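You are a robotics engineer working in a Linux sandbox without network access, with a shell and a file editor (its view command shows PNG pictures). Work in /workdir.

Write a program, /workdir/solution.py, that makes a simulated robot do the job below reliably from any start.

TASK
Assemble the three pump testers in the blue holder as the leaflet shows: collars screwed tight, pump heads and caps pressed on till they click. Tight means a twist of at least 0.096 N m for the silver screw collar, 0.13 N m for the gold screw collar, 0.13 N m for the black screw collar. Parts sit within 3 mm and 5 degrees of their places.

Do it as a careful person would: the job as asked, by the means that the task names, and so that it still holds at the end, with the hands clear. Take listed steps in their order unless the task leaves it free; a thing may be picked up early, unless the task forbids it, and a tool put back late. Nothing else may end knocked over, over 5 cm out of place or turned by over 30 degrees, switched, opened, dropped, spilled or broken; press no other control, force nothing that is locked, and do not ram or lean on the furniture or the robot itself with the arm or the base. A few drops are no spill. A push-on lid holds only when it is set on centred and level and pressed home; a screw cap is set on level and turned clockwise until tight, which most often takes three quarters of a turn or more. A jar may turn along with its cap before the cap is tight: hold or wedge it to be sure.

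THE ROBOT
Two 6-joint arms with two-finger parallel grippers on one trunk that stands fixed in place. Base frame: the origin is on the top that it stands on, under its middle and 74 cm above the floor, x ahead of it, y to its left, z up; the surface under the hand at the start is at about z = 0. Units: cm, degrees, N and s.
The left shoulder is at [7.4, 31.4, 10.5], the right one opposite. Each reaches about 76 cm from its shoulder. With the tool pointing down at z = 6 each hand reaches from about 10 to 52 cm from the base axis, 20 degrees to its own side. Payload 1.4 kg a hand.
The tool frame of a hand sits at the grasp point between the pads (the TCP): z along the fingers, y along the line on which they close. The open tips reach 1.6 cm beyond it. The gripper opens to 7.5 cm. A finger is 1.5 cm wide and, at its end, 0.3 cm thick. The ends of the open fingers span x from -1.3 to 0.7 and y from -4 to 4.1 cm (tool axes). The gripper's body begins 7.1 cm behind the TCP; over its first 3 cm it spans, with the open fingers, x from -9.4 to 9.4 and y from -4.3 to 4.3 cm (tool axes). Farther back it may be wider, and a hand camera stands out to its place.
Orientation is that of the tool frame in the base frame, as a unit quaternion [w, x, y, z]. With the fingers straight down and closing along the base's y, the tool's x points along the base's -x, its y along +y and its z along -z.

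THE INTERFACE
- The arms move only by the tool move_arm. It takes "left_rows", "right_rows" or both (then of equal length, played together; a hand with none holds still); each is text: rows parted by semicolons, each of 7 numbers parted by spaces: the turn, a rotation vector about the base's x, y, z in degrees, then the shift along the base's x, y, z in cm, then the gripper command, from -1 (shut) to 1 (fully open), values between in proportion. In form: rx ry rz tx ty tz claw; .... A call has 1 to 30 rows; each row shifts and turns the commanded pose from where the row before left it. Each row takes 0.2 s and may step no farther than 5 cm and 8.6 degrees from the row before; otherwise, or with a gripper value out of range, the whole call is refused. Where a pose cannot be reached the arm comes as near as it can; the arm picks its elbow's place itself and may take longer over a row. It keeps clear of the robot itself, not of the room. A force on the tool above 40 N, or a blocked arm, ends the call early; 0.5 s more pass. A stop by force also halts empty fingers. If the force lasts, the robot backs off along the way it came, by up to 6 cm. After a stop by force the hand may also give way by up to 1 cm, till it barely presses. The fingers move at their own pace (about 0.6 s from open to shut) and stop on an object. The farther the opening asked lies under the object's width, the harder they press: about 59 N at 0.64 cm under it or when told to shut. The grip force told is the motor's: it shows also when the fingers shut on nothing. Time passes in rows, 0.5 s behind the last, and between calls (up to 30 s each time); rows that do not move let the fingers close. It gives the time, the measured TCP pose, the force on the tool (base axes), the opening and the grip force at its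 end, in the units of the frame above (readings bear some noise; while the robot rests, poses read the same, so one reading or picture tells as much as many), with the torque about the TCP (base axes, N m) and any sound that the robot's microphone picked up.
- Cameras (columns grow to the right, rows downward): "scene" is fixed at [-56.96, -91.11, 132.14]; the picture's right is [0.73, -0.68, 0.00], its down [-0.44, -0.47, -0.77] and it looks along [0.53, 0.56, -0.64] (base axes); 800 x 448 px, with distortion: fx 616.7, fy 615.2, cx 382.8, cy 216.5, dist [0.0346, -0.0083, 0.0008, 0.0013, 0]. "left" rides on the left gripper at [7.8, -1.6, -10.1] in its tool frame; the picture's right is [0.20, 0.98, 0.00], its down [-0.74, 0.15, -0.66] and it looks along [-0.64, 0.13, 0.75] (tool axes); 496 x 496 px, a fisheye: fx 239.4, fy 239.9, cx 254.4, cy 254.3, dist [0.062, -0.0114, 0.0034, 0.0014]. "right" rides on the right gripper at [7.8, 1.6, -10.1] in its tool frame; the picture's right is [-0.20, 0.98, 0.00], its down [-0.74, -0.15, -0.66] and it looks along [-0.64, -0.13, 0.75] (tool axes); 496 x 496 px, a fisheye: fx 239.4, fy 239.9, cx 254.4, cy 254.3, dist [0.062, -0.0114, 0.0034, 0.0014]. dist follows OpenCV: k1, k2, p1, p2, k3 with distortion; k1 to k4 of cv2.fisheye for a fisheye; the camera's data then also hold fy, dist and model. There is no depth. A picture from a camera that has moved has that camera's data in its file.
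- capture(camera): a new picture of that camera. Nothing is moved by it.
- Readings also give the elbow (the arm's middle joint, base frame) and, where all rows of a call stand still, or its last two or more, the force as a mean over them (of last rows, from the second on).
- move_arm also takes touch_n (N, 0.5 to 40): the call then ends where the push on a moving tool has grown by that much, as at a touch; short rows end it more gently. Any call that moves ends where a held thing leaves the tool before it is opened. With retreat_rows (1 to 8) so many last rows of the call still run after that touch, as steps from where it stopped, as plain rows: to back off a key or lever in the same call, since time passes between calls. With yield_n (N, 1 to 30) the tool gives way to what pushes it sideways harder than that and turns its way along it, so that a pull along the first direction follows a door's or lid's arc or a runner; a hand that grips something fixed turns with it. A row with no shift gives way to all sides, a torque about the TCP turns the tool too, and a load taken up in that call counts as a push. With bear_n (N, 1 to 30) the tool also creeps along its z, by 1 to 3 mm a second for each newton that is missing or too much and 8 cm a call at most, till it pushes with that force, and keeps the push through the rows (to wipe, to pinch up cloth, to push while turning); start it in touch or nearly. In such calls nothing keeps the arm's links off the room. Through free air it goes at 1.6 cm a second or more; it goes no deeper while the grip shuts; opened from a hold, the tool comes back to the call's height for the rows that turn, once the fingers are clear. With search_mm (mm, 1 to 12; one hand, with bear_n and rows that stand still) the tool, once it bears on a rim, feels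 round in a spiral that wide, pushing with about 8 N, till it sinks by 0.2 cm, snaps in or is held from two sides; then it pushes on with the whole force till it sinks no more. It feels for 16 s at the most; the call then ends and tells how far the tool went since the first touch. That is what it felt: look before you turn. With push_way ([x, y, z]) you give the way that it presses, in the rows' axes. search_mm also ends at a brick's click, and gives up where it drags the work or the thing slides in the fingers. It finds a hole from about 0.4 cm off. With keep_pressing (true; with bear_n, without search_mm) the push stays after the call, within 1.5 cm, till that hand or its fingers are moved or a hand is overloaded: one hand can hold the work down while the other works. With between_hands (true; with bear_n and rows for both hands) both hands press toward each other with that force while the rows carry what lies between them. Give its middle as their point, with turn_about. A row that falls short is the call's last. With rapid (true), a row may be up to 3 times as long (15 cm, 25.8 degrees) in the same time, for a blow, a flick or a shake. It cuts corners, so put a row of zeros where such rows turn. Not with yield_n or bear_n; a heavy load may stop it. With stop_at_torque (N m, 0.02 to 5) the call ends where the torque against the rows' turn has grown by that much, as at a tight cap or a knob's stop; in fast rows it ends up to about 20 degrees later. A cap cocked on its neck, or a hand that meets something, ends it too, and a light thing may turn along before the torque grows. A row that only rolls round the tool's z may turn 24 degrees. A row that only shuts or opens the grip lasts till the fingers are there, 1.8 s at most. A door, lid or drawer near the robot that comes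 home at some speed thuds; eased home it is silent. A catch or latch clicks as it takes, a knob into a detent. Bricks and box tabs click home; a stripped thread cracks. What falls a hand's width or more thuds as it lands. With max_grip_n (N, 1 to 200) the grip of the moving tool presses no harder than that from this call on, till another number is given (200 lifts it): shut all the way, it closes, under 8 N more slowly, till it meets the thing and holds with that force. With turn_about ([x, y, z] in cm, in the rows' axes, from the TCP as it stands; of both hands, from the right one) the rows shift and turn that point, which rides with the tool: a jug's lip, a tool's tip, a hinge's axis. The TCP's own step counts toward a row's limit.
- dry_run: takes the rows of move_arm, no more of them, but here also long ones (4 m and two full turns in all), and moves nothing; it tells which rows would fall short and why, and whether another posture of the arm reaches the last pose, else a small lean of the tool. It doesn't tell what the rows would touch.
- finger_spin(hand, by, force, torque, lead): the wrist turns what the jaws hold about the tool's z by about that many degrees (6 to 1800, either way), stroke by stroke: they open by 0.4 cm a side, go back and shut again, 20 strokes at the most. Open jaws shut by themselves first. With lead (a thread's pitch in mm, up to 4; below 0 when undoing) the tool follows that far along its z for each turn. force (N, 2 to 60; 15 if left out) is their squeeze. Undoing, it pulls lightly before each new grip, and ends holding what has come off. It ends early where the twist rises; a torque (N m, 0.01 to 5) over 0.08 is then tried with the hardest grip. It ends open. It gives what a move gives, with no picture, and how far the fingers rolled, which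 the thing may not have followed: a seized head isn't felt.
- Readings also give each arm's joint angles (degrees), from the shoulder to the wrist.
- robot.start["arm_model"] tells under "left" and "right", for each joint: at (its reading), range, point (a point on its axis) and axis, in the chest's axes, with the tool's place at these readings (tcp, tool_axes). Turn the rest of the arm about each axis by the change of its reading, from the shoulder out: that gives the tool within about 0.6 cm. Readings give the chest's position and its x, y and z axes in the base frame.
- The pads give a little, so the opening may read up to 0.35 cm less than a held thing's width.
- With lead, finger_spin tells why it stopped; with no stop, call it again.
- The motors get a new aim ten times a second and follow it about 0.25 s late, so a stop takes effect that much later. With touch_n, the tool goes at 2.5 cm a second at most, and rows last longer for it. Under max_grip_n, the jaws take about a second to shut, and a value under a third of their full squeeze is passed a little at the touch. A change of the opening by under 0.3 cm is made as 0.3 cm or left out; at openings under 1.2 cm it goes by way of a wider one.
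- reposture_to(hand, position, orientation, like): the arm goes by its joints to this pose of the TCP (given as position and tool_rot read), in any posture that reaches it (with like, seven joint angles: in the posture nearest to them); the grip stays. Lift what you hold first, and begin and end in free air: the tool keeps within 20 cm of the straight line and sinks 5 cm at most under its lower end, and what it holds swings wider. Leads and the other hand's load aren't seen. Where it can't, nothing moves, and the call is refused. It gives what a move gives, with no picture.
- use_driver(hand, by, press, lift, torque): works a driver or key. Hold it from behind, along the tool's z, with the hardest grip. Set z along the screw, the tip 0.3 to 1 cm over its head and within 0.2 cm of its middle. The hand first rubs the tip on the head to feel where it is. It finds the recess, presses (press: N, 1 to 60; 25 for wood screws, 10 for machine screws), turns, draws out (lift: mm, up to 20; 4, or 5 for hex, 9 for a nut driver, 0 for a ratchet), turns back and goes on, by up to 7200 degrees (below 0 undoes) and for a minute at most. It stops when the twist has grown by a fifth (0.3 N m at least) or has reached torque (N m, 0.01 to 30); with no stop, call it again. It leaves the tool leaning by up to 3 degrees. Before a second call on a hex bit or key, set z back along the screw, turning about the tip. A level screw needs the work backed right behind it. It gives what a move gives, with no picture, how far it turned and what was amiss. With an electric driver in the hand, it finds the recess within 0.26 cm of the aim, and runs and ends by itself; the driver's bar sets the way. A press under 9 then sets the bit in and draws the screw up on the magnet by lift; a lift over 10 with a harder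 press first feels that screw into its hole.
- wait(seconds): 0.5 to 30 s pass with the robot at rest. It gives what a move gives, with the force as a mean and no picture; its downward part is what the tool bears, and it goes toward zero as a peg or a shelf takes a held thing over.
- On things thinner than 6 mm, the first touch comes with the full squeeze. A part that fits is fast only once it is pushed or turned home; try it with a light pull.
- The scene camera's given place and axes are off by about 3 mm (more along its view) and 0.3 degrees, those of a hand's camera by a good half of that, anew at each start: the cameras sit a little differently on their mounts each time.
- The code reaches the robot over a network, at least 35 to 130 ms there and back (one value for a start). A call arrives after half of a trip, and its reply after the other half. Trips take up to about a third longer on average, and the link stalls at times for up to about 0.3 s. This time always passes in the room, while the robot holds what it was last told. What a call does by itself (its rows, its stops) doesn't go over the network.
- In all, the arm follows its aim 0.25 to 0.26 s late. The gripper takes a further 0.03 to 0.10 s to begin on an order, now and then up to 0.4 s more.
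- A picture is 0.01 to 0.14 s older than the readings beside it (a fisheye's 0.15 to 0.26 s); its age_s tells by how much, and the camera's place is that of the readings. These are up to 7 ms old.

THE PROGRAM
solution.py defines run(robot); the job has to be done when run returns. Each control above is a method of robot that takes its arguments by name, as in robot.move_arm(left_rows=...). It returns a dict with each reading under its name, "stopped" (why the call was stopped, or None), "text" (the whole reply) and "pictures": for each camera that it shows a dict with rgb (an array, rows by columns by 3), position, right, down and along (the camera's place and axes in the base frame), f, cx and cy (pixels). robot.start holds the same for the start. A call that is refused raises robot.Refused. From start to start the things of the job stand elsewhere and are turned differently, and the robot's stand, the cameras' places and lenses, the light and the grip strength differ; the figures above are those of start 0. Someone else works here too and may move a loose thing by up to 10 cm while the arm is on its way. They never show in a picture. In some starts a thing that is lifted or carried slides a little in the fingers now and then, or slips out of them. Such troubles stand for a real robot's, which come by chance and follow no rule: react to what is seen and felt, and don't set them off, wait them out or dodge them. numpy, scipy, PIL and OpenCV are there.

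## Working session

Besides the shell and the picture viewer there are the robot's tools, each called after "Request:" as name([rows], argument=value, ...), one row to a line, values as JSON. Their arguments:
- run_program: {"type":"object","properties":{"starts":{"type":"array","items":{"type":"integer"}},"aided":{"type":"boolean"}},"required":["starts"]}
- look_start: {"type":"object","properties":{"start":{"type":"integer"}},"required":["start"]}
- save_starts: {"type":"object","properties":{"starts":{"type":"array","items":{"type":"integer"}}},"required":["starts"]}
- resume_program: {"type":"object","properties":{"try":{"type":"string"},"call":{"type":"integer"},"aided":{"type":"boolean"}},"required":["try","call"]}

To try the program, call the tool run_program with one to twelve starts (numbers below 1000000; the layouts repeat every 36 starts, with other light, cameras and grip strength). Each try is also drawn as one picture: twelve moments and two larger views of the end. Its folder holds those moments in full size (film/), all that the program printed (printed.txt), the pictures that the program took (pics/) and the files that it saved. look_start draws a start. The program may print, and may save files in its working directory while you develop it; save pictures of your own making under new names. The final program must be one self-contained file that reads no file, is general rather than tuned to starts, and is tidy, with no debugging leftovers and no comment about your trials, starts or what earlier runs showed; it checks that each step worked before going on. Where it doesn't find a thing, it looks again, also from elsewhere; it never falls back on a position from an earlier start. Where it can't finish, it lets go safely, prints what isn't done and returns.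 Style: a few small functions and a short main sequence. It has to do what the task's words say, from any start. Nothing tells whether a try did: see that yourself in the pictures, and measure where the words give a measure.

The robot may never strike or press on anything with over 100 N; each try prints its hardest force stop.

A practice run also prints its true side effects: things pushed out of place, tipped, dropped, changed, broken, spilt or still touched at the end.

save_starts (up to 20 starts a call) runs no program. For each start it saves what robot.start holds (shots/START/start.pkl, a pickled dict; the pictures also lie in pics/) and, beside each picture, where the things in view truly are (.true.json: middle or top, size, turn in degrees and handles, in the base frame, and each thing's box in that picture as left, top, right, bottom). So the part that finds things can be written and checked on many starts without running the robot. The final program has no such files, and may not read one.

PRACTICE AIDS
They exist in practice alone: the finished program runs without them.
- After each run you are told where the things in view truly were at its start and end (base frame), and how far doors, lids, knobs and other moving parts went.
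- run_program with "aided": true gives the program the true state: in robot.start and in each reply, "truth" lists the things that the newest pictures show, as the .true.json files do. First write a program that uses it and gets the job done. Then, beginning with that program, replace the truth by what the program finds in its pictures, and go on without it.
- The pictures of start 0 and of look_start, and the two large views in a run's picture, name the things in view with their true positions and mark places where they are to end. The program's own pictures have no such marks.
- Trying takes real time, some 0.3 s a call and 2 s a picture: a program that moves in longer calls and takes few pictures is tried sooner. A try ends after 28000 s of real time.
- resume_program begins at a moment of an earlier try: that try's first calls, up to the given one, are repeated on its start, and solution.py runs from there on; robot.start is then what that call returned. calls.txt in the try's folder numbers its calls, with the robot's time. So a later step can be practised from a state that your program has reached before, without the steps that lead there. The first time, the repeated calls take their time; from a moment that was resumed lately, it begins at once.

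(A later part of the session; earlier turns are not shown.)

```bash
cd /workdir && cat src/c_cell.py src/d_parts.py
```

```text
# ---------------------------------------------------------------- the work station

@dataclass(frozen=True)
class Tester:
    """Sizes of the parts of one tester, and where its pocket and its pump are."""
    bottle: str
    colour: str
    pump: str
    pocket_y: float
    rack_y: float
    width: float
    height: float
    pump_length: float
    neck: float
    collar: float
    head: float
    twist: float


TESTERS = (Tester("serum", "silver", "short", 8.5, 25, 3.0, 8.2, 9.9, 1.8, 2.45, 1.5, 0.096),
           Tester("foundation", "gold", "medium", 0.0, 37, 3.5, 9.2, 10.9, 2.1, 2.75, 1.65, 0.13),
           Tester("cleanser", "black", "long", -8.5, 31, 4.2, 10.6, 12.3, 2.4, 3.05, 1.8, 0.13))

# The holder's frame lies on the table under its middle pocket; the pump rack is bolted beside it.
HOLDER_TOP, POCKET_FLOOR, RACK_X, RACK_TOP = 3.2, 0.6, 6.4, 10.7
HOLDER_FACE = (-4.83, 3.61, -13.02, 13.02)
HOLDER_MARKS = np.vstack([outline(rectangle(*HOLDER_FACE, HOLDER_TOP), (14, 40, 14, 40))] + [
    outline(rectangle(-s, s, t.pocket_y - s, t.pocket_y + s, HOLDER_TOP), [7] * 4, -1)
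    for t in TESTERS for s in [t.width / 2 + 0.04]])
HOLDER_CORNERS = grid(HOLDER_FACE[:2], HOLDER_FACE[2:], (POCKET_FLOOR, HOLDER_TOP))
LEAN = turn(1, 30 * DEG)
LEAFLET = [Solid(vec(7.6, 0, 13.2), vec(0.3, 21, 15.3), 0, LEAN), box((0, -21, 0), (19.3, 21, 0.4)),
           box((9, -13, 0), (17, 13, 14))]
STATION = [box((-4.87, -13, 0), (3.66, 13, HOLDER_TOP)), box((-4.87, -15.3, 0), (3.66, 15.3, 0.3)),
           box((-3.6, -14.9, 0), (2.4, 14.9, 0.8)), box((4.3, 21.4, 9.5), (8.5, 40.6, RACK_TOP)),
           box((4.4, 21.9, 0), (8.4, 22.8, 10)), box((4.4, 39.2, 0), (8.4, 40.1, 10)),
           box((4.1, 19.7, 0), (8.6, 42.3, 0.3)), box((5.6, 20, 0), (7.2, 42, 0.8)),
           Solid(vec(21.1, 23, 13.2), vec(0.3, 21, 15.3), 0, LEAN.T), box((9.3, 2, 0), (28.6, 44, 0.25))]
STATION += [Solid(vec(16.2, y, 10), vec(1.8, 0.3, 10.6), 0, turn(1, 0.26)) for y in (10.4, 35.6)]
IRONING_BOARD = [box((-10, 60.5, 0), (28, 120, 14.5)), box((-4, 76, 0), (30, 88, 29))]
TABLE_PATCHES = (21, 0, 99), (2, 0, 15), (2, 70, 25), (2, -70, 25)  # near edge, middle and half width


class Cell:
    """What the robot knows: its arms, the holder's pose, the leaflet and the parts."""

    def __init__(self, robot):
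        self.robot = robot
        self.arms = [Arm(robot, name) for name in SIDE]
        self.holder, self.leaflet, self.parts, self.views = None, None, [], []
        self.tried = []  # rows (part's name, arm, tool's place, tool's axes) of the holds used so far
        self.unknown_height = 11  # how high things whose place is not known may stand on the table

    def frame(self, holder=None):
        x, y, yaw = self.holder if holder is None else holder
        return vec(x, y, 0), turn(2, yaw)

    def furniture(self, arm=None):
        """What stands fixed, but for the arm's own column; a leaflet not found yet counts wherever it may be."""
        solids = ROBOT_SOLIDS + [solid.moved(*self.frame()) for solid in STATION + IRONING_BOARD]
        solids += [post(*other.shoulder[:2], 5, 0.5 if other is arm else 14) for other in self.arms]
        leaflets = [self.leaflet] if self.leaflet is not None else [vec(34.5, self.holder[1] - y, 0) for y in (20, 29)]
        return solids + [solid.moved(*self.frame(leaflet)) for leaflet in leaflets for solid in LEAFLET]

    def solids(self, arm, without=()):
        """All that an arm has to keep clear of; the other arm counts as parked."""
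        other = self.arms[arm is self.arms[0]]
        centres, radii = arm_balls(other.shoulder, parked(other.side)[None], vec(-1, 0, -6, 11)[None])
        balls = [post(*c[:2], r, c[2] + r, c[2] - r) for c, r in zip(centres[0, ::2], radii[::2])]
        unknown = [box((x, y - w, 0), (70, y + w, self.unknown_height)) for x, y, w in TABLE_PATCHES if self.unknown_height]
        return self.furniture(arm) + unknown + self.part_solids([arm.part, *without]) + balls

    def part_solids(self, without=()):
        return [solid for part in self.parts if part.p is not None and part not in without for solid in part.solids()]

    def go(self, arm, p, R):
        """Parks the other arm and takes this one to a pose."""
        self.park(self.arms[arm is self.arms[0]])
        arm.travel(p, R, self.solids(arm))

    def park(self, arm):
        if not arm.is_parked:
            arm.travel(*forward(arm.shoulder, parked(arm.side)), self.solids(arm))


def top_view(view, image, xs, ys, z):
    """An image as seen from above on the level plane z; rows go with x and columns with y."""
    return sample(image, view.project(np.stack(np.broadcast_arrays(xs[:, None], ys, z), -1)))


def find_holder(cell):
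    """Leans the arms back, which lifts them off the table, and looks round for the holder's blue top."""
    xs, ys = np.arange(10, 50, 0.25), np.arange(-55, 55, 0.25)
    blue = np.zeros((len(xs), len(ys)), np.float32)
    for arm in cell.arms:
        arm.swing(arm.aim - vec(0, 28, 0, 0, 0, 0) * DEG)
    for bearing in (-40, -10, 20):
        for arm in cell.arms:
            arm.swing(vec(bearing * arm.side, -42, 120, 55, 90, 0) * DEG)
            view = arm.look()
            blue = np.maximum(blue, top_view(view, np.float32(blueness(view.rgb) > 0.08), xs, ys, 2.6))
        cover = cv2.blur(blue, (104, 36))
        i, j = np.unravel_index(cv2.GaussianBlur(cover, (0, 0), 3).argmax(), cover.shape)
        if cover[i, j] > 0.6:
            cell.holder = vec(xs[i] + 0.6, ys[j], 0)
            break
    for arm in cell.arms:
        arm.swing(parked(arm.side))
    if cell.holder is None:
        raise Hopeless("the blue holder is not to be seen")


def in_camera(marks, R, t):
    return (marks - np.array([t, np.zeros(3), np.zeros(3)])) @ R


def nudged(view, x):
    return view.R @ exp(x[:3]), view.t + x[3:]


def fit_blue_patch(cell, view, sigma):
    """Nudges a view's pose till the holder's outline covers the blue patch in the picture."""
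    p, R = cell.frame()
    _, labels, stats, middles = cv2.connectedComponentsWithStats(np.uint8(cv2.blur(blueness(view.rgb), (3, 3)) > 0.1))
    if len(stats) < 2:
        return np.zeros(6)
    best = 1 + np.argmax(stats[1:, 4] / (1 + (norm(middles[1:] - view.project(p + 3 * UP)) / 50) ** 2))
    border = max(cv2.findContours(np.uint8(labels == best), cv2.RETR_EXTERNAL, cv2.CHAIN_APPROX_NONE)[0], key=len)
    rays = view.rays(border[::4, 0])

    def outside(x):
        Rc, t = nudged(view, x)
        corners = unit((HOLDER_CORNERS @ R.T + p - t) @ Rc)
        hull = corners[cv2.convexHull(np.float32(corners[:, :2] / corners[:, 2:]), returnPoints=False)[:, 0]]
        sides = unit(np.cross(hull, np.roll(hull, 1, 0)))
        return 120 * (rays @ (sides.T * np.sign(sides @ corners.mean(0)))).min(1)

    x = np.zeros(6)
    for robust in (20, 5, 1):
        x = solve(outside, x, sigma, np.zeros(6), robust, 5)[0]
    return x


def fit_holder(cell, view, sigma, x=np.zeros(6), reaches=(4, 2.5, 2.5)):
    """Nudges a view's pose onto the edges of the holder's top; gives the nudge and the edge points that fit."""
    p, R = cell.frame()
    marks = HOLDER_MARKS @ R.T + np.array([p, np.zeros(3), np.zeros(3)])
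    marks = marks[visible(view, marks[:, 0], cell.part_solids())]
    if len(marks) < 30:
        return x, []
    for reach in reaches:
        at, normal = edge_normals(view, in_camera(marks, *nudged(view, x)))
        colours = profiles(view.rgb, at, normal, reach)
        top = np.median(colours[:, -8:], 1)
        change = norm(colours - top[:, None])
        offset, strength = steepest((change[:, :-6] - change[:, 6:])[:, 5:-5], reach)
        good = (strength > 4) & (blueness(top) > 0.08)
        edges = np.c_[(marks[:, 0] - p) @ R, at + offset[:, None] * normal, normal][good]
        x = solve(lambda x: edge_misses(view, *nudged(view, x), edges, (p, R)) / 0.4,
                  x, sigma, np.zeros(6), reach / 2.5, 3)[0]
    return x, edges[np.abs(edge_misses(view, *nudged(view, x), edges, (p, R))) < 0.6]


def edge_misses(view, Rc, t, edges, frame):
    """Pixels by which points of a thing miss their edges; rows of `edges` are (point, pixel, normal)."""
    seen = view.lens((edges[:, :3] @ frame[1].T + frame[0] - t) @ Rc)
    return ((seen - edges[:, 3:5]) * edges[:, 5:]).sum(1)


def behind(solids, eye, points):
    """Which points are hidden from an eye by solids."""
    line = points[None] if eye is None else eye + np.linspace(0.1, 0.97, 40)[:, None, None] * (points - eye)
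    hidden = np.zeros(len(points), bool)
    for solid in solids:
        hidden |= (solid.distance(line) < 0.15).any(0)
    return hidden


def past_hand(arm, width, X):
    """Which points (in the frame of the arm's camera) are in the picture and not behind the hand."""
    t, M = arm.camera_mount()
    balls = hand_balls(arm.side, width)[len(BOOM):]
    centres = (balls[:, :3] - t) @ M
    apart = np.arccos(np.clip(unit(X) @ unit(centres).T, -1, 1)) - np.arcsin(balls[:, 3] / norm(centres))
    framed = (unit(X)[..., 2] > 0.45) & (np.abs(unit(X)[..., :2]).max(-1) < 0.815)
    return framed & ((apart > 0.015) | (norm(X)[..., None] < norm(centres) - balls[:, 3])).all(-1)


def visible(view, points, hiding):
    return past_hand(view.arm, view.width, (points - view.t) @ view.R) & ~behind(hiding, view.t, points)


def matching_rays(views):
    """Rows (i, j, ray in view i, ray in view j) for the features that pairs of views share."""
    features, rows = [], [np.zeros((0, 8))]
    for view in views:
        grey = cv2.cvtColor(np.uint8(view.rgb), cv2.COLOR_RGB2GRAY)
        points, looks = cv2.SIFT_create(600, contrastThreshold=0.02).detectAndCompute(grey, None)
        rays = view.rays(np.array([point.pt for point in points]) - 0.25)
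        clear = past_hand(view.arm, view.width, 60 * rays)
        features.append((rays[clear], unit(looks[clear])))
    for i, j in combinations(range(len(views)), 2):
        unlike = 1 - features[i][1] @ features[j][1].T
        best, second = np.partition(unlike, 1, 1)[:, :2].T
        a, b = features[i][0], features[j][0][unlike.argmin(1)]
        u, v = a @ views[i].R.T, b @ views[j].R.T
        good = (best < 0.56 * second) & (np.abs(skew(u, v, views[i].t - views[j].t)) < 1.5 * DEG) & ((u * v).sum(1) > 0.7)
        if good.sum() >= 4:
            rows.append(np.c_[np.tile([i, j], (len(a), 1)), a, b][good][:40])
    return np.vstack(rows)


def skew(u, v, baseline):
    """The angle by which rays from two eyes miss each other."""
    a, b = np.cross(unit(baseline), u), np.cross(unit(baseline), v)
    return (a * v).sum(1) / np.sqrt((a * a + b * b).sum(1) + 1e-9)


def calibrate(cell, matches=np.zeros((0, 8))):
    """Fits both arms' calibrations and the holder's pose to its edges and to matching features."""
    motors = np.array([view.motors for view in cell.views])
    i, j = matches[:, :2].T.astype(int)

    def cameras(x):
        Rc, t = np.zeros((len(motors), 3, 3)), np.zeros((len(motors), 3))
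        for arm, calibration in zip(cell.arms, x[3:].reshape(2, -1)):
            own = np.array([view.arm is arm for view in cell.views])
            Rc[own], t[own] = arm.camera(motors[own], calibration)
        return Rc, t

    def misses(x):
        Rc, t = cameras(x)
        u, v = (np.einsum("nij,nj->ni", Rc[k], ray) for k, ray in ((i, matches[:, 2:5]), (j, matches[:, 5:])))
        return np.concatenate([skew(u, v, t[i] - t[j]) / (0.3 * DEG)] + [
            edge_misses(view, Rc[k], t[k], view.edges[::3], cell.frame(x[:3])) / 1.2
            for k, view in enumerate(cell.views) if len(view.edges)])

    x = np.r_[cell.holder, cell.arms[0].calibration, cell.arms[1].calibration]
    sigma = np.r_[2, 2, 0.3 * DEG, CALIBRATION_SIGMA, CALIBRATION_SIGMA]
    for robust in (30, 4, 1):
        x = solve(misses, x, sigma, np.r_[x[:2], 0, CALIBRATION_MEAN, CALIBRATION_MEAN], robust, 2)[0]
    cell.holder = x[:3]
    for arm, calibration in zip(cell.arms, x[3:].reshape(2, -1)):
        arm.calibration = calibration
    for view, Rc, t in zip(cell.views, *cameras(x)):
        view.R, view.t = Rc, t


def sight_holder(cell, view):
    """Finds the holder's edges in a picture taken from a pose that may be well off."""
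    sigma = np.repeat([3 * DEG, 1.2], 3)
    fits = [fit_holder(cell, view, sigma, x, (8, 5, 3, 2.5, 2.5))[1] for x in (np.zeros(6), fit_blue_patch(cell, view, sigma))]
    edges = max(fits, key=len)
    view.edges = edges if len(edges) >= 120 else []
    return len(view.edges) > 0


def viewpoints(cell, arm, margin, useful):
    """Free tool poses at random for which `useful` holds, with the poses of the camera there."""
    r, bearing, z, yaw, tilt = RANDOM.uniform((14, -1.75, 13, -1.7, -0.1), (60, 1.75, 36, 1.7, 1.2), (40000, 5)).T
    p = np.c_[r * np.cos(bearing), r * np.sin(bearing), z] + arm.shoulder * vec(1, 1, 0)
    R = attitude(bearing + yaw, tilt)
    t, M = arm.camera_mount()
    poses = p, R, R @ M, p + R @ t
    kept = np.flatnonzero(arm.slack(inverse(arm.shoulder, p, R)) > 3 * DEG)
    kept = kept[useful(poses[2][kept], poses[3][kept])][:1200]
    kept = kept[arm.room(p[kept], R[kept], arm.hand(), cell.solids(arm)) > margin]
    return [values[kept] for values in poses]


def calibrate_arm(cell, arm, wanted=6):
    """Looks at the holder from postures as unlike each other as can be."""
    centre, axes = cell.frame()
    corners = HOLDER_CORNERS[1::2] @ axes.T + centre

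    def shows_holder(Rc, t):
        rays = unit((corners - t[:, None]) @ Rc)
        return ((rays[..., 2] > 0.58) & (rays[..., 1] < -0.13)).all(1) & (t[:, 2] > 0.5 * norm(t - centre))

    p, R, _, t = viewpoints(cell, arm, 3.4, shows_holder)
    distance = norm(t - centre)
    q = inverse(arm.shoulder, p, R) * vec(1, 1, 1, 1, 1, 0.6)
    novelty, seen = np.full(len(q), 1.5), 0
    for _ in range(2 * wanted if len(q) else 0):
        i = np.argmax(novelty - 0.03 * distance)
        novelty = np.minimum(novelty, norm(q - q[i]))
        cell.go(arm, p[i], R[i])
        cell.views.append(arm.look())
        if sight_holder(cell, cell.views[-1]):
            seen += 1
            calibrate(cell)
        if seen == wanted:
            break
    if seen < 3:
        raise Trouble(f"the {arm.name} camera cannot make out the holder")


def table_points(cell, arm):
    """Points all over the arm's half of the table."""
    points = grid(np.arange(2, 52, 3.0), cell.holder[1] + np.arange(-57, 56, 3.0), [1.0])
    return points[points[:, 1] * arm.side > -4]


def sight(arm, Rc, t, points):
    """How well points show (0 to 1) from poses of an arm's camera, if only its hand is in the way."""
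    X = (points - t[:, None]) @ Rc
    rays = unit(X)
    clear = (rays[..., 1] < -0.12) & (rays[..., 2] > 0.52) & (np.abs(rays[..., :2]).max(-1) < 0.8)
    return clear * np.clip((t[:, None, 2] / norm(X) - 0.35) * 3, 0, 1) * np.clip((62 - norm(X)) / 25, 0, 1)


def survey(cell, arm, points, views):
    """Adds to the views till they show the points well from two sides, as far as the arm can."""
    fixed = cell.furniture() + cell.part_solids()
    points = points[~behind(fixed, None, points)]
    p, R, Rc, t = viewpoints(cell, arm, 2.6, lambda Rc, t: sight(arm, Rc, t, points[::9]).sum(1) > 0.5)
    quality = sight(arm, Rc, t, points)
    for _ in range(8 if len(p) else 0):
        need = np.full(len(points), 2.2)
        for view in views:
            need -= sight(view.arm, view.R[None], view.t[None], points)[0] * ~behind(fixed, view.t, points)
        apart = np.min([norm(t - view.t) for view in views], 0, initial=10) / 10
        gain = np.minimum(quality, np.maximum(need, 0)) @ np.maximum(need, 0) * apart
        i = np.argmax(gain)
        if gain[i] < 0.015 * len(points):
            break
        quality[i] = 0
        cell.go(arm, p[i], R[i])
        views.append(arm.look())


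# ---------------------------------------------------------------- the parts

KINDS = ("bottle", "pump", "collar", "head", "cap")
NECK_HEIGHT, FLANGE = 1.5, 0.15


def circle(radius, z):
    """Points round a level circle, with its directions there."""
    R = turn(2, np.linspace(0, 2 * np.pi, int(8 * radius) + 8, endpoint=False))
    return np.stack([radius * R[..., 0] + z * UP, R[..., 1]], 1)


@dataclass(eq=False)
class Part:
    """A part with its pose: z runs up its axis from its seat, x points to its label or nozzle."""
    kind: str
    tester: Tester
    p: np.ndarray = None
    R: np.ndarray = None
    sureness: float = 0.0  # how sure it is which way the labels or the open end face
    last_seen: np.ndarray = None
    fell: bool = False
    engaged: bool = False  # it is on its thread and must not be lifted
    turned: float = 0.0  # how far it has been screwed on
    done: bool = False

    def __str__(self):
        return f"{self.tester.bottle} {self.kind}"

    def sections(self):
        """Rows (radius, bottom, top) up the axis; a bottle's first is square."""
        t = self.tester
        return {"bottle": [(t.width / 2, 0, t.height - NECK_HEIGHT), (t.neck / 2, t.height - NECK_HEIGHT, t.height)],
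                "pump": [(0.15, 2.7 - t.pump_length, -2), (0.5, -2, 0), (t.neck / 2 - 0.05, 0, FLANGE),
                         (0.57, FLANGE, 1.5), (0.25, 1.5, 2.7)],
                "collar": [(t.collar / 2 + 0.15, 0, 0.5), (t.collar / 2, 0.5, 1.8)],
                "head": [(t.head / 2, 0, 1.6)],
                "cap": [(t.collar / 2 + 0.22, 0, 5)]}[self.kind]

    def rings(self):
        """Rows (radius, height) of the circles that show on it besides its sections' rims."""
        t, r = self.tester, self.sections()[0][0]
        return {"bottle": [(t.neck / 2 - 0.33, t.height)], "collar": [(0.66, 1.8)],
                "cap": [(r, 0.95), (r - 0.27, 5)]}.get(self.kind, [])

    @property
    def middle(self):
        return self.p + self.R[:, 2] * (self.sections()[0][1] + self.sections()[-1][2]) / 2

    @property
    def on_table(self):
        return self.middle[2] < (self.tester.height / 2 + 0.3 if self.kind == "bottle" else 3)

    def covers(self, points, margin):
        """Which points (in its own frame) lie within it, or less than a margin outside."""
        inside = np.zeros(points.shape[:-1], bool)
        for k, (r, foot, top) in enumerate(self.sections()):
            out = np.abs(points[..., :2]).max(-1) if (self.kind, k) == ("bottle", 0) else norm(points[..., :2])
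            inside |= (out < r + margin) & (points[..., 2] > foot - margin) & (points[..., 2] < top + margin)
        return inside

    def marks(self, eye):
        """Points on the edges that it shows to an eye, and the directions of these edges."""
        eye = (eye - self.p) @ self.R
        rows = [circle(r, z) for r, z in self.rings()]
        for k, (r, foot, top) in enumerate(self.sections()):
            heights = np.linspace(foot, top, int(2 * (top - foot)) + 3)[1:-1]
            if (self.kind, k) == ("bottle", 0):
                rows += [outline(rectangle(-r, r, -r, r, z), [6] * 4)[:, :2] for z in (foot, top)]
                sides = grid((0.05 - r, r - 0.05), (0.05 - r, r - 0.05))
            else:
                rows += [circle(r, foot), circle(r, top)]
                a = np.arctan2(eye[1], eye[0]) + vec(-1, 1) * np.arccos(min(r / norm(eye[:2]), 1))
                sides = r * np.c_[np.cos(a), np.sin(a)]
            rows.append([((*side, z), UP) for side in sides for z in heights])
        points, ways = np.vstack(rows).transpose(1, 0, 2)
        rays = points + np.geomspace(0.1, 9, 14)[:, None, None] * unit(eye - points)
        shown = ~self.covers(rays, -0.02).any(0)
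        return points[shown] @ self.R.T + self.p, ways[shown] @ self.R.T

    def patches(self, eye):
        """Its paints, each with points that show this paint to an eye."""
        t, r = self.tester, self.sections()[0][0]
        rings = {"bottle": [(t.bottle, 0.6 * r, 1), (t.bottle, 0.4 * r, t.height - 1.2)],
                 "pump": [(t.colour, 0.3, 0.8), ("silver", 0.3, -1)],
                 "collar": [(t.colour, 0.65 * r, 0.6), (t.colour, 0.8 * r, 1.6)],
                 "head": [(t.colour, 0.45 * r, 0.6), (t.colour, 0.45 * r, 1.4)],
                 "cap": [(t.colour, r, 0.45), ("silver", 0.6 * r, 2.7)]}[self.kind]
        for paint, radius, z in rings:
            ring = circle(radius, 0)[:, 0] @ self.R.T
            facing = ring[np.argsort(ring @ (self.p - eye))[:7]] if radius == r else ring
            yield paint, self.p + self.R[:, 2] * z + facing

    def stances(self, upset):
        """The ways in which it may rest on the table: as it was laid out, or after a fall."""
        lying = list(turn(2, np.arange(0, 360, 20) * DEG) @ turn(1, np.pi / 2))
        standing = list(turn(2, np.arange(0, 90, 15) * DEG)) if self.kind == "bottle" else [np.eye(3)]
        if not upset:
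            return lying if self.kind == "cap" else standing
        return lying + {"bottle": standing, "pump": []}.get(self.kind, standing + [turn(0, np.pi)])

    def resting(self, spot, R):
        """A copy that rests with its middle over a spot on the table."""
        sections = np.array(self.sections())
        foot, top = sections[0, 1], sections[-1, 2]
        height = (top - foot) / 2 if abs(R[2, 2]) > 0.5 else sections[:, 0].max()
        return Part(self.kind, self.tester, vec(*spot[:2], height) - R[:, 2] * (foot + top) / 2, R)

    def go(self, other):
        self.p, self.R = other.p, other.R

    def lost(self, why, fell=False):
        """Forgets its pose; gives the trouble to raise."""
        self.last_seen, self.fell, self.p = self.middle, fell, None
        self.sureness, self.engaged, self.turned = 0.0, False, 0.0
        return Trouble(f"the {self} {why}")

    def placed(self, p, R):
        """A copy, taken from one frame into another."""
        return Part(self.kind, self.tester, p + R @ self.p, R @ self.R)

    def moved(self, motion):
        """A copy, shifted and turned about its middle."""
        R = exp(motion[3:])
        return Part(self.kind, self.tester, self.middle + motion[:3] + R @ (self.p - self.middle), R @ self.R)

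    def solids(self):
        solids = [post(0, 0, r, top, foot) for r, foot, top in self.sections()]
        if self.kind == "bottle":
            solids[0] = Solid(solids[0].centre, solids[0].half + solids[0].radius * vec(1, 1, 0))
        return [solid.moved(self.p, self.R) for solid in solids]

    def balls(self):
        """Balls (x, y, z, radius) that cover it."""
        wide = 1.3 if self.kind == "bottle" else 1
        return np.array([(*self.p + self.R[:, 2] * z, r * wide) for r, foot, top in self.sections()
                         for z in np.linspace(foot + 0.6 * r, top - 0.3 * r, int((top - foot) / 1.2) + 1)])

    def grasps(self):
        """Rows (height, width, twist) of the places where fingers can hold it; the first serves for seating it."""
        t, wide = self.tester, 2 * self.sections()[0][0]
        return {"bottle": [(t.height - 3.2, wide, 0), (t.height - 0.8, t.neck, 0)], "pump": [(1.35, 1.14, 0)],
                "collar": [(1.55, t.collar, 0)], "head": [(1.1, wide, 0)],
                "cap": [(3.6, wide, 0), (2, wide, 0), (2.5, 5, np.pi / 2)]}[self.kind]

    def seated(self, cell):
        """A copy at its place in the finished tester."""
        t = self.tester
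        mouth = POCKET_FLOOR + t.height
        z = {"bottle": POCKET_FLOOR, "pump": mouth, "collar": mouth - 1.3, "head": mouth + 1.8, "cap": mouth - 0.9}[self.kind]
        p, R = cell.frame()
        return Part(self.kind, t, p + R @ vec(0, t.pocket_y, z), R)

    def gates(self):
        """Rows (height above its seat, free drop below, play) of the edges on which it may catch on its way down."""
        return {"bottle": [(HOLDER_TOP - POCKET_FLOOR, 1.6, 0.22)], "pump": [(self.tester.pump_length - 2.7, 2, 0.5), (2, 2, 0.25)],
                "collar": [(2.7, 1.1, 0.45), (1.4, 0.8, 0.26)], "head": [(0.85, 0.75, 0.26)],
                "cap": [(4.3, 1.2, 0.45), (1.4, 1.2, 0.26)]}[self.kind]

    def ledge(self):
        """How far aside of its seat it is sure to land on what stands there, and at what height above the seat."""
        return {"bottle": (0.7, HOLDER_TOP - POCKET_FLOOR), "collar": (self.tester.collar / 2 - 0.05, 3.97),
                "head": (0.5, 0.85), "cap": (self.tester.collar / 2 - 0.1, 4.3)}[self.kind]

    @property
    def rise(self):
        """How far above this place it is clear of what holds it."""
        seated = {"bottle": 5, "pump": self.tester.pump_length - 1.2, "collar": 5.3, "head": 2.4, "cap": 5.8}[self.kind]
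        return 4 if self.on_table and self.kind != "bottle" else seated

    def racked(self, cell):
        """A copy of a pump at its place in the rack."""
        p, R = cell.frame()
        return Part(self.kind, self.tester, p + R @ vec(RACK_X, self.tester.rack_y, RACK_TOP), R)
```

```bash
cd /workdir && cat src/e_sight.py
```

```text
# ---------------------------------------------------------------- seeing the parts

# Shades (see below) of the bottles, of the metal and plastic parts and of the holder, less those of the wood.
PAINTS = {"serum": (-0.8, -1.05, -1.6), "foundation": (-0.2, 0.5, -0.15), "cleanser": (-0.3, -1.4, 0.8),
          "silver": (-0.15, -0.7, -0.17), "gold": (-0.45, 1.5, 0.63), "black": (-1.2, -0.75, -0.22),
          "wood": (-0.1, 0, 0), "blue": (-0.7, -2.9, -0.2)}
PAINT_SPREAD = vec(0.4, 0.4, 0.22)
MOTIONS = np.eye(6)


def shades(rgb):
    """Brightness, redness over blueness, and greenness, on a logarithmic scale."""
    return np.log(rgb + 8) @ np.float32([[1, 9, -7], [1, 0, 14], [1, -9, -7]]) / 3


def edge_field(view):
    """How sharply an edge stands out at each pixel, as a vector at twice the edge's angle."""
    if view.field is None:
        image = cv2.GaussianBlur(shades(view.rgb) * np.float32([1, 0.4, 0.3]), (0, 0), 0.7)
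        gx, gy = (cv2.Scharr(image, cv2.CV_32F, *order) / 32 for order in ((1, 0), (0, 1)))
        energy = cv2.GaussianBlur((gx * gx + gy * gy).sum(2), (0, 0), 2.5) + 0.025 ** 2
        view.field = np.dstack([(gy * gy - gx * gx).sum(2), -2 * (gx * gy).sum(2)]) / energy[..., None]
    return view.field


def wood_shade(view):
    if view.wood is None:
        seen = shades(view.rgb[10:300:5, ::5]).reshape(-1, 3)
        wooden = seen[(seen[:, 1] > 0.9) & (seen[:, 0] > 3.8)]
        view.wood = np.median(wooden, 0) if len(wooden) > 60 else vec(4.9, 1.3, 0.2)
    return view.wood


def edge_fit(part, view, motions, hiding=()):
    """How well the part's edges agree with a picture after each small motion (shift, turn)."""
    points, ways = part.marks(view.t)
    shown = visible(view, points, hiding)
    if shown.sum() < 8:
        return np.zeros(len(motions))
    points, ways = points[shown], ways[shown]
    way = unit(view.project(points + 0.01 * ways) - view.project(points))
    doubled = np.c_[way[:, 0] ** 2 - way[:, 1] ** 2, 2 * way[:, 0] * way[:, 1]]
    moved = (points - part.middle) @ exp(motions[:, 3:]).transpose(0, 2, 1) + part.middle + motions[:, None, :3]
    fits = np.tanh(0.6 * (sample(edge_field(view), view.project(moved)) * doubled).sum(-1))
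    return fits.sum(1) / max(len(points), len(shown) / 2)


def fit(part, view, ranges, steps, hiding=()):
    """The part moved, by up to the given motions either way, to where it fits a picture best; and how well."""
    ranges = np.array(ranges)
    for _ in range(3):
        motions = grid(*[np.linspace(-1, 1, n) for n in steps]) @ ranges
        scores = edge_fit(part, view, motions, hiding)
        part = part.moved(motions[scores.argmax()])
        ranges, steps = ranges * 1.5 / (np.array(steps)[:, None] - 1), [5] * len(steps)
    return part, scores.max()


def paint_shares(view, paint, points):
    """For each point, the chance that what shows there has the paint."""
    seen = shades(sample(view.rgb, view.project(points))) - wood_shade(view)
    likeness = 1 / (1 + norm((seen[:, None] - np.float32(list(PAINTS.values()))) / PAINT_SPREAD) ** 2) ** 2
    return likeness[:, list(PAINTS).index(paint)] / likeness.sum(1)


def paint_fit(part, view):
    """How well a picture shows the part's own colours at its place, and wood beside it (0 to 1)."""
    own = np.prod([paint_shares(view, *patch).mean() ** 0.5 for patch in part.patches(view.t)])
    ring = circle(part.sections()[0][0] + 1.2, 0)[:, 0] + part.middle * vec(1, 1, 0)
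    return own * (0.65 + 0.35 * paint_shares(view, "wood", ring[np.argsort(norm(ring - view.t))[:len(ring) // 2]]).mean())


def label_evidence(bottle, view, hiding):
    """How much a picture speaks for the labels, with their red strips, being on the bottle's x faces."""
    r, evidence = bottle.tester.width / 2, 0.0
    strips = grid(bottle.tester.height - 4.6 + vec(-0.4, 0, 0.4, 1.3), np.linspace(0.7 - r, r - 0.7, 7), [r])[:, ::-1]
    for k, R in enumerate(bottle.R @ turn(2, np.arange(4) * np.pi / 2)):
        points = strips @ R.T + bottle.p
        facing = unit(view.t - points[10]) @ R[:, 0]
        if facing > 0.2 and visible(view, points, hiding).mean() > 0.8:
            red, green, _ = np.log(sample(view.rgb, view.project(points)) + 8).T
            redness = np.median((red - green).reshape(4, 7), 1)
            evidence += (-1) ** k * facing * np.clip((redness[:3].max() - redness[3] - 0.2) / 0.15, -1, 2)
    return evidence


def band_evidence(cap, view, hiding):
    """How much a picture speaks for the band round the cap's open end being where its pose has it."""
    ring = circle(cap.sections()[0][0], 0)[:, 0] @ cap.R.T
    facing = ring[np.argsort(ring @ (cap.p - view.t))[:7]]
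    points = cap.p + facing + vec(0.55, 1.5, 3.5, 4.45)[:, None, None] * cap.R[:, 2]
    if visible(view, points.reshape(-1, 3), hiding).mean() < 0.9:
        return 0.0
    steps = np.minimum(norm(np.diff(shades(sample(view.rgb, view.project(points))), axis=0)), 0.8).mean(1)
    return 8 * (steps[0] - steps[2]) * norm(np.cross(unit(view.t - cap.middle), cap.R[:, 2])) ** 4


def orient(cell, part, views):
    """Settles which faces of a bottle bear the labels, or which end of a cap is open."""
    test = {"bottle": label_evidence, "cap": band_evidence}.get(part.kind)
    hiding, evidence = cell.furniture() + cell.part_solids([part]), min(part.sureness, 1.5)
    for view in best_views(views, part.middle, hiding, 8) if test else ():
        seen, score = fit(part, view, 0.6 * MOTIONS[:2], (9, 9), hiding)
        evidence += test(seen, view, hiding) * np.clip(3 * score, 0, 1) * 25 / norm(view.t - part.p)
    if evidence < 0:
        part.go(part.moved(np.r_[0, 0, 0, part.R[:, 2] * np.pi / 2 if part.kind == "bottle" else part.R[:, 0] * np.pi]))
    part.sureness = abs(evidence)


def oddness(views, xs, ys):
    """A map of how unlike bare wood the table looks in all pictures that show it."""
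    points = np.stack(np.broadcast_arrays(xs[:, None], ys, 0.9), -1)
    total, weight = np.zeros((2, len(xs), len(ys)))
    for view in views:
        seen = shades(sample(cv2.GaussianBlur(view.rgb, (0, 0), 0.8), view.project(points)))
        wooden = np.float32(norm((seen - wood_shade(view)) / vec(0.55, 0.6, 0.3)) < 1)[..., None]
        around = cv2.blur(seen * wooden, (31, 31)) / (cv2.blur(wooden, (31, 31))[..., None] + 1e-6)
        quality = sight(view.arm, view.R[None], view.t[None], points.reshape(-1, 3)).reshape(total.shape)
        total += quality * np.log(cv2.blur(np.minimum(norm(seen - around), 0.6), (3, 3)) + 0.02)
        weight += quality
    return np.float32(np.exp(total / (weight + 1e-9)) * (weight > 0.05))


def table_map(cell, views):
    xs, ys = np.arange(2, 56, 0.25), cell.holder[1] + np.arange(-58, 57, 0.25)
    return oddness(views, xs, ys), grid(xs, ys, [0.3]).reshape(len(xs), len(ys), 3)


def find_leaflet(cell):
    """Fits the leaflet's foot to where the bare wood ends."""
    odd, points = table_map(cell, cell.views)
    poses = grid(np.arange(2, 20, 0.4), np.arange(-30, -17, 0.5), np.arange(-10, 10, 1) * DEG) + cell.holder
    width = np.arange(-20.8, 21, 1.3)

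    def level(xs, ys):
        at = grid(xs, ys, [0]) @ turn(2, -poses[:, 2]) + poses[:, None] * vec(1, 1, 0)
        return np.minimum(sample(odd, 4 * (at - points[0, 0])[..., 1::-1]), 0.3).mean(1)

    cell.leaflet = poses[np.argmax(2 * level((-0.7, 1), width) - level([-2.3], width) - 0.15 * level((0, 2), (-22.5, 22.5)))]


def odd_spots(cell, views, known):
    """Places on the table where something lies that is none of the known solids."""
    odd, points = table_map(cell, views)
    taken = np.min([solid.distance(points) for solid in known], 0) < 0.9
    odd[taken] = 0.05
    blobs = cv2.GaussianBlur(odd, (0, 0), 2) + cv2.GaussianBlur(odd, (0, 0), 5) - 1.5 * cv2.GaussianBlur(odd, (0, 0), 11)
    peaks = (blobs == maximum_filter(blobs, 15)) & (blobs > 0.1) & ~taken
    return points[peaks][np.argsort(-blobs[peaks])][:45]


def painted_spots(cell, part, views, known):
    """The places on the table at which the pictures agree best on the part's paint."""
    xs, ys = np.arange(2, 56, 0.5), cell.holder[1] + np.arange(-58, 57, 0.5)
    paint, height = (part.tester.bottle, 2.5) if part.kind == "bottle" else (part.tester.colour, 0.9)
    points = grid(xs, ys, [height])
    total, weight = np.zeros((2, len(points)))
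    for view in views:
        quality = sight(view.arm, view.R[None], view.t[None], points)[0]
        total += quality * paint_shares(view, paint, points)
        weight += quality
    free = np.min([solid.distance(points) for solid in known], 0) > 0.7
    share = cv2.GaussianBlur((free * total / (weight + 0.3)).reshape(len(xs), -1), (0, 0), height)
    peaks = np.flatnonzero((share == maximum_filter(share, 7)) & (share > 0.15))
    return points[peaks[np.argsort(-share.flat[peaks])[:4]]]


def best_views(views, point, hiding, count=5):
    worth = [sight(view.arm, view.R[None], view.t[None], point[None])[0, 0] / norm(view.t - point) for view in views]
    ranked = (views[i] for i in np.argsort(worth)[::-1] if worth[i] > 0)
    return list(islice((view for view in ranked if not behind(hiding, view.t, point[None])[0]), count))


def weigh(part, views, reach):
    """The part shifted to where it fits several pictures best, each with some slack; and how well."""
    offsets = np.arange(-reach, reach + 0.01, 0.25)
    motions = grid(offsets, offsets) @ MOTIONS[:2]
    slack = 0.25 * norm(motions[:, None] - motions) ** 2
    fits = np.array([edge_fit(part, view, motions) - slack for view in views])
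    weights = [1 / norm(view.t - part.p) for view in views]
    scores = np.average(fits.max(2), 0, weights)
    best = scores.argmax()
    paints = [paint_fit(part.moved(motions[i]), view) for i, view in zip(fits[:, best].argmax(1), views)]
    return part.moved(motions[best]), (scores[best] + 0.45 * np.average(paints, 0, weights)) * (1 - 0.3 / len(views))


def recognise(part, spot, views, stances):
    """The best pose for a part near a spot on the table, and its score."""
    guesses = [part.resting(spot, R) for R in stances]
    if np.mean([paint_shares(view, *list(guesses[0].patches(view.t))[1]) for view in views]) < 0.12:
        return None, 0.0
    best = max((weigh(guess, views[:3], 1.5) for guess in guesses), key=lambda found: found[1])[0]
    turns = (-10, -5, 0, 5, 10) if part.kind == "bottle" or abs(best.R[2, 2]) < 0.5 else (0,)
    return max((weigh(best.moved(MOTIONS[5] * a * DEG), views, 1) for a in turns), key=lambda found: found[1])


def find_parts(cell, parts, views, upset=False):
    """Gives poses to those parts that the pictures show on the table."""
    known, found, places = cell.furniture() + cell.part_solids(parts), [], []
    hints = [(spot, parts) for spot in odd_spots(cell, views, known)]
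    hints += [(spot, [part]) for part in parts for spot in painted_spots(cell, part, views, known)]
    for spot, likely in hints:
        near = best_views(views, vec(*spot[:2], 1.3), known)
        found += [(*recognise(part, spot, near, part.stances(upset)), part) for part in likely if near]
    found = [(guess, score, part) for guess, score, part in found
             if score > 0.25 and min(solid.distance(guess.middle * vec(1, 1, 0.1)) for solid in known) > 0.6]
    for guess, score, part in sorted(found, key=lambda entry: -entry[1]):
        place = next((place for place in places if norm(guess.middle - next(iter(place.values()))[0].middle) < 3), None)
        if place is None:
            places.append(place := {})
        place.setdefault(part, (guess, score))
    scores = np.array([[place.get(part, (None, 0))[1] for place in places] for part in parts])
    for i, j in zip(*linear_sum_assignment(scores, maximize=True)):
        if scores[i, j] > 0.36:
            parts[i].go(places[j][parts[i]][0])
            orient(cell, parts[i], views)
```

```bash
cd /workdir && cat src/f_plan.py src/h_main.py
```

```text
# ---------------------------------------------------------------- planning grasps

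SPINS = np.arange(0, 360, 7.5) * DEG
PITCHES = np.arange(-125, 126, 5) * DEG
BEST_PITCH = {"bottle": 15, "pump": 30, "collar": 15, "head": 15, "cap": 55}
PLAY = 1.2  # how much wider than a part the fingers open


@dataclass
class Move:
    """One carry: the arm, its hold on the part where it lies, and the part's next place."""
    arm: Arm
    grasp: tuple
    pitch: float
    spin: float
    goal: Part
    score: float


def tool_pose(part, grasp, spin, pitch):
    """The tool's pose when it holds a part."""
    R = part.R @ attitude(spin, pitch) @ turn(2, grasp[2])
    return part.p + part.R[:, 2] * grasp[0] - R @ GRIP, R


def hold_room(cell, arm, part, p, R, width, rise, more=()):
    """How safe tool poses on a part are (0 to 1), from its place up to a height above it."""
    rises = 0, rise / 2, rise
    stack = [other for other in cell.parts if other.tester is part.tester and (
        other.kind == part.kind or other.p is not None and norm((other.p - part.p)[:2]) < 1)]
    hand, solids = hand_balls(arm.side, width + PLAY), cell.solids(arm, stack) + list(more)
    hand = hand[hand[:, 3] > 0.46] if part.kind == "pump" else hand
    slack = np.min([arm.slack(inverse(arm.shoulder, p + UP * z, R)) for z in (-0.5, *rises)], 0)
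    score = np.minimum(0.3 + slack / (9 * DEG), 1) * (slack > 0)
    for z in rises:
        left = score > 0
        score[left] = np.minimum(score[left], (arm.room(p[left] + UP * z, R[left], hand, solids) + 0.25) / 1.65)
    return np.maximum(score, 0)


def novelty(cell, arm, part, p, R):
    """A factor that counts against tool poses like those in which the part has given trouble."""
    factor = np.ones(len(p))
    for name, other, p0, R0 in cell.tried:
        if name == str(part) and other is arm:
            factor *= 1 - 0.4 * np.exp(-(norm(log(R @ R0.T)) / (20 * DEG)) ** 2) * (norm(p - p0) < 3)
    return factor


def hold_scores(cell, part, more=()):
    """How good each hold (arm, grasp, spin, pitch) on a part is, for taking it from its place or setting it there."""
    spin, pitch = grid(SPINS, PITCHES).T
    best = BEST_PITCH[part.kind] * DEG
    scores = np.zeros((2, len(part.grasps()), len(spin)))
    for (a, arm), (g, grasp) in product(enumerate(cell.arms), enumerate(part.grasps())):
        p, R = tool_pose(part, grasp, spin, pitch)
        fits = (np.abs(R[:, 2, 1]) < 0.3) & (R[:, 2, 2] < 0.05) & (part.on_table or g == 0)
        fits &= np.cos(4 * spin) > 0.999 if (part.kind, g) == ("bottle", 0) else True
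        fits &= np.abs(np.sin(pitch)) > 0.999 if grasp[2] else True
        fits &= np.abs(pitch - 20 * DEG) < 16 * DEG if part.kind == "collar" and not part.on_table else True
        if part.on_table:
            liking = (0.7 - 0.3 * R[:, 2, 2]) * (1 - np.abs(R[:, 2, 1])) * (1 - 0.15 * g)
        else:
            liking = np.maximum(1 - 0.7 * np.abs(pitch - best), 0.6 - 0.4 * np.abs(pitch + best))
        if fits.any():
            room = hold_room(cell, arm, part, p[fits], R[fits], grasp[1], part.rise, more)
            scores[a, g, fits] = room * np.maximum(liking[fits], 0) * novelty(cell, arm, part, p[fits], R[fits])
    return scores.reshape(2, -1, len(SPINS), len(PITCHES))


def best_move(cell, here, there, goal):
    """The move with the best hold that suits two places. A standing round part may arrive spun any way."""
    apart = np.subtract.outer(SPINS, SPINS)[..., None]
    alike = np.cos(2 * apart) > 0.999 if goal.kind == "bottle" else np.ones(apart.shape)
    here, there = here[:, :, :, None], there[:, :, None]
    both = (0.8 * np.minimum(here, there) + 0.2 * here * there) * alike
    arm, grasp, spin, _, pitch = np.unravel_index(both.argmax(), both.shape)
    return Move(cell.arms[arm], goal.grasps()[grasp], PITCHES[pitch], SPINS[spin], goal, both.max())


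def free_spots(cell, part, count=45):
    """Copies of a part that rest on the bare table, well away from all else."""
    spots = RANDOM.uniform((16, cell.holder[1] - 45, 1), (40, cell.holder[1] + 45, 1), (60 * count, 3))
    room = np.min([solid.distance(spots) for solid in cell.furniture() + cell.part_solids([part])], 0)
    nearest = max([np.eye(3), turn(1, np.pi / 2), turn(1, np.pi)], key=lambda R: -abs(R[2, 2] - part.R[2, 2]))
    stances = [nearest, nearest, np.eye(3)] + [turn(1, np.pi / 2)] * int(part.R[2, 2] < -0.5)
    spots = spots[np.argsort(-np.minimum(room, 7.5), kind="stable")][:count]
    return [part.resting(spot, turn(2, RANDOM.uniform(0, 2 * np.pi)) @ stances[k % len(stances)])
            for k, spot in enumerate(spots)]


def direct_move(cell, part):
    seat = part.seated(cell)
    return best_move(cell, hold_scores(cell, part), hold_scores(cell, seat), seat)


def relay_move(cell, part, more=()):
    """The best move to a spot on the table from which the part is easier to seat."""
    seat, moves = part.seated(cell), []
    here, there = hold_scores(cell, part), hold_scores(cell, seat)
    for spot in free_spots(cell, part):
        at = hold_scores(cell, spot, more)
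        moves.append(best_move(cell, here, at, spot))
        onward = best_move(cell, at, there, seat).score + 0.05 * at.max()
        moves[-1].score = 0.5 * min(moves[-1].score, onward) + 0.1 * moves[-1].score * onward
    return max(moves, key=lambda move: move.score)


def choose(cell, parts):
    """Of the parts of one step, the one that is best taken next, and its move."""
    options = [(part, direct_move(cell, part)) for part in parts]
    if max(move.score for _, move in options) < 0.42:
        options += [(part, relay_move(cell, part)) for part in parts if part.kind != "pump"]
    part, move = max(options, key=lambda option: option[1].score)
    if move.score <= 0:
        raise Trouble(f"no way to take hold of the {part}")
    return part, move


def hemmed_in(cell):
    """A small part that is better moved out of its corner before the testers stand in the way, and that move."""
    testers = [solid for part in cell.parts for solid in part.seated(cell).solids()]
    for part in cell.parts:
        if part.kind != "bottle" and part.p is not None and part.on_table:
            later = hold_scores(cell, part, testers).max()
            if later < 0.4 and hold_scores(cell, part).max() > later + 0.12:
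                return part, relay_move(cell, part, testers)
    return None


def placing(cell, arm, goal):
    """The best way for the arm to bring the part that it holds to a goal: its score, and the goal spun to suit."""
    spun = goal.R @ turn(2, (0, np.pi) if goal.kind == "bottle" else SPINS)
    R = spun @ arm.held.R.T
    p = goal.p - R @ arm.held.p
    way = np.nan_to_num(norm(inverse(arm.shoulder, p, R) - arm.joints()))
    scores = hold_room(cell, arm, goal, p, R, arm.width, goal.rise) * (1 - 0.04 * way) * (1 - np.abs(R[:, 2, 1]))
    scores *= novelty(cell, arm, goal, p, R)
    return scores.max(), Part(goal.kind, goal.tester, goal.p, spun[scores.argmax()])


# ---------------------------------------------------------------- the job

def explore(cell):
    """Calibrates both arms on the holder, then finds the leaflet and the parts."""
    find_holder(cell)
    for arm in cell.arms:
        calibrate_arm(cell, arm)
        survey(cell, arm, table_points(cell, arm), cell.views)
    for view in cell.views:
        edges = fit_holder(cell, view, np.repeat([0.5 * DEG, 0.3], 3))[1]
        view.edges = edges if len(edges) > 100 else []
    calibrate(cell, matching_rays(cell.views))
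    find_leaflet(cell)
    for part in cell.parts:
        if part.kind == "pump":
            part.go(part.racked(cell))
    find_parts(cell, [part for part in cell.parts if part.p is None], cell.views)
    cell.unknown_height = 0


def search(cell, part):
    """Looks for a lost part, first round where it was and then all over the table."""
    cell.unknown_height = part.tester.height + 0.4 if part.kind == "bottle" else 4
    views = []
    for radius in (13, 25, 200):
        for arm in sorted(cell.arms, key=lambda arm: norm(arm.shoulder - part.last_seen) if part.last_seen is not None else 0):
            points = table_points(cell, arm)
            if part.last_seen is not None:
                points = points[norm((points - part.last_seen)[:, :2]) < radius]
            if len(points) > 8:
                survey(cell, arm, points, views)
        find_parts(cell, [part], views, part.fell or radius > 13)
        if part.p is not None:
            cell.unknown_height = 0
            return
    raise Hopeless(f"the {part} is not to be found")


def back_off(cell):
    """After a trouble: lifts the working hand clear, and puts down what it holds."""
    for arm in cell.arms:
        if arm.is_parked:
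            continue
        arm.push(*arm.pose(), 0)
        if not arm.part and arm.opening == 0:
            arm.grip(max(arm.width, 2) + PLAY)
        p, R = arm.pose()
        rises = np.arange(0.5, arm.part.seated(cell).rise + 1 if arm.part else 5, 0.5)
        rises = rises[arm.slack(inverse(arm.shoulder, p + rises[:, None] * UP, R)) > 0]
        if len(rises):
            arm.shift(rises.max() * UP)
        if part := arm.part:
            check_hold(cell, arm, arm.look())
            spots = [part.racked(cell)] if part.kind == "pump" else free_spots(cell, part)
            set_down(cell, arm, max(spots, key=lambda spot: placing(cell, arm, spot)[0]))


def next_move(cell, parts):
    """Makes one carry toward getting the parts of a step seated."""
    for part in cell.parts:
        if part.p is None:
            search(cell, part)
    early = hemmed_in(cell) if not any(part.done for part in cell.parts) else None
    part, move = early or choose(cell, parts)
    pick(cell, part, move)
    if move.goal.on_table:
        set_down(cell, move.arm, move.goal)
    else:
        seat(cell, move.arm, part)


def assemble(cell):
    """Works through the leaflet's steps, and tries again where something goes wrong."""
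    troubled = False
    for _ in range(45):
        if not (left := [part for part in cell.parts if not part.done]):
            return
        try:
            if troubled:
                back_off(cell)
            troubled = False
            next_move(cell, [part for part in left if part.kind == left[0].kind])
        except Trouble as trouble:
            print(f"Trying again: {trouble}.")
            troubled = True
    raise Hopeless("too many tries")


def wind_up(cell):
    """Puts down what is still held, and parks both arms."""
    for _ in range(3):
        try:
            back_off(cell)
            for arm in cell.arms:
                cell.park(arm)
            return
        except Trouble as trouble:
            print(f"While clearing the hands: {trouble}.")


def run(robot):
    cell = Cell(robot)
    cell.parts = [Part(kind, tester) for kind in KINDS for tester in TESTERS]
    try:
        explore(cell)
        assemble(cell)
    except (Trouble, Hopeless) as trouble:
        print(f"Stopping: {trouble}.")
    wind_up(cell)
    left = [str(part) for part in cell.parts if not part.done]
    print("Not done: " + ", ".join(left) if left else "All three testers are assembled.")
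```

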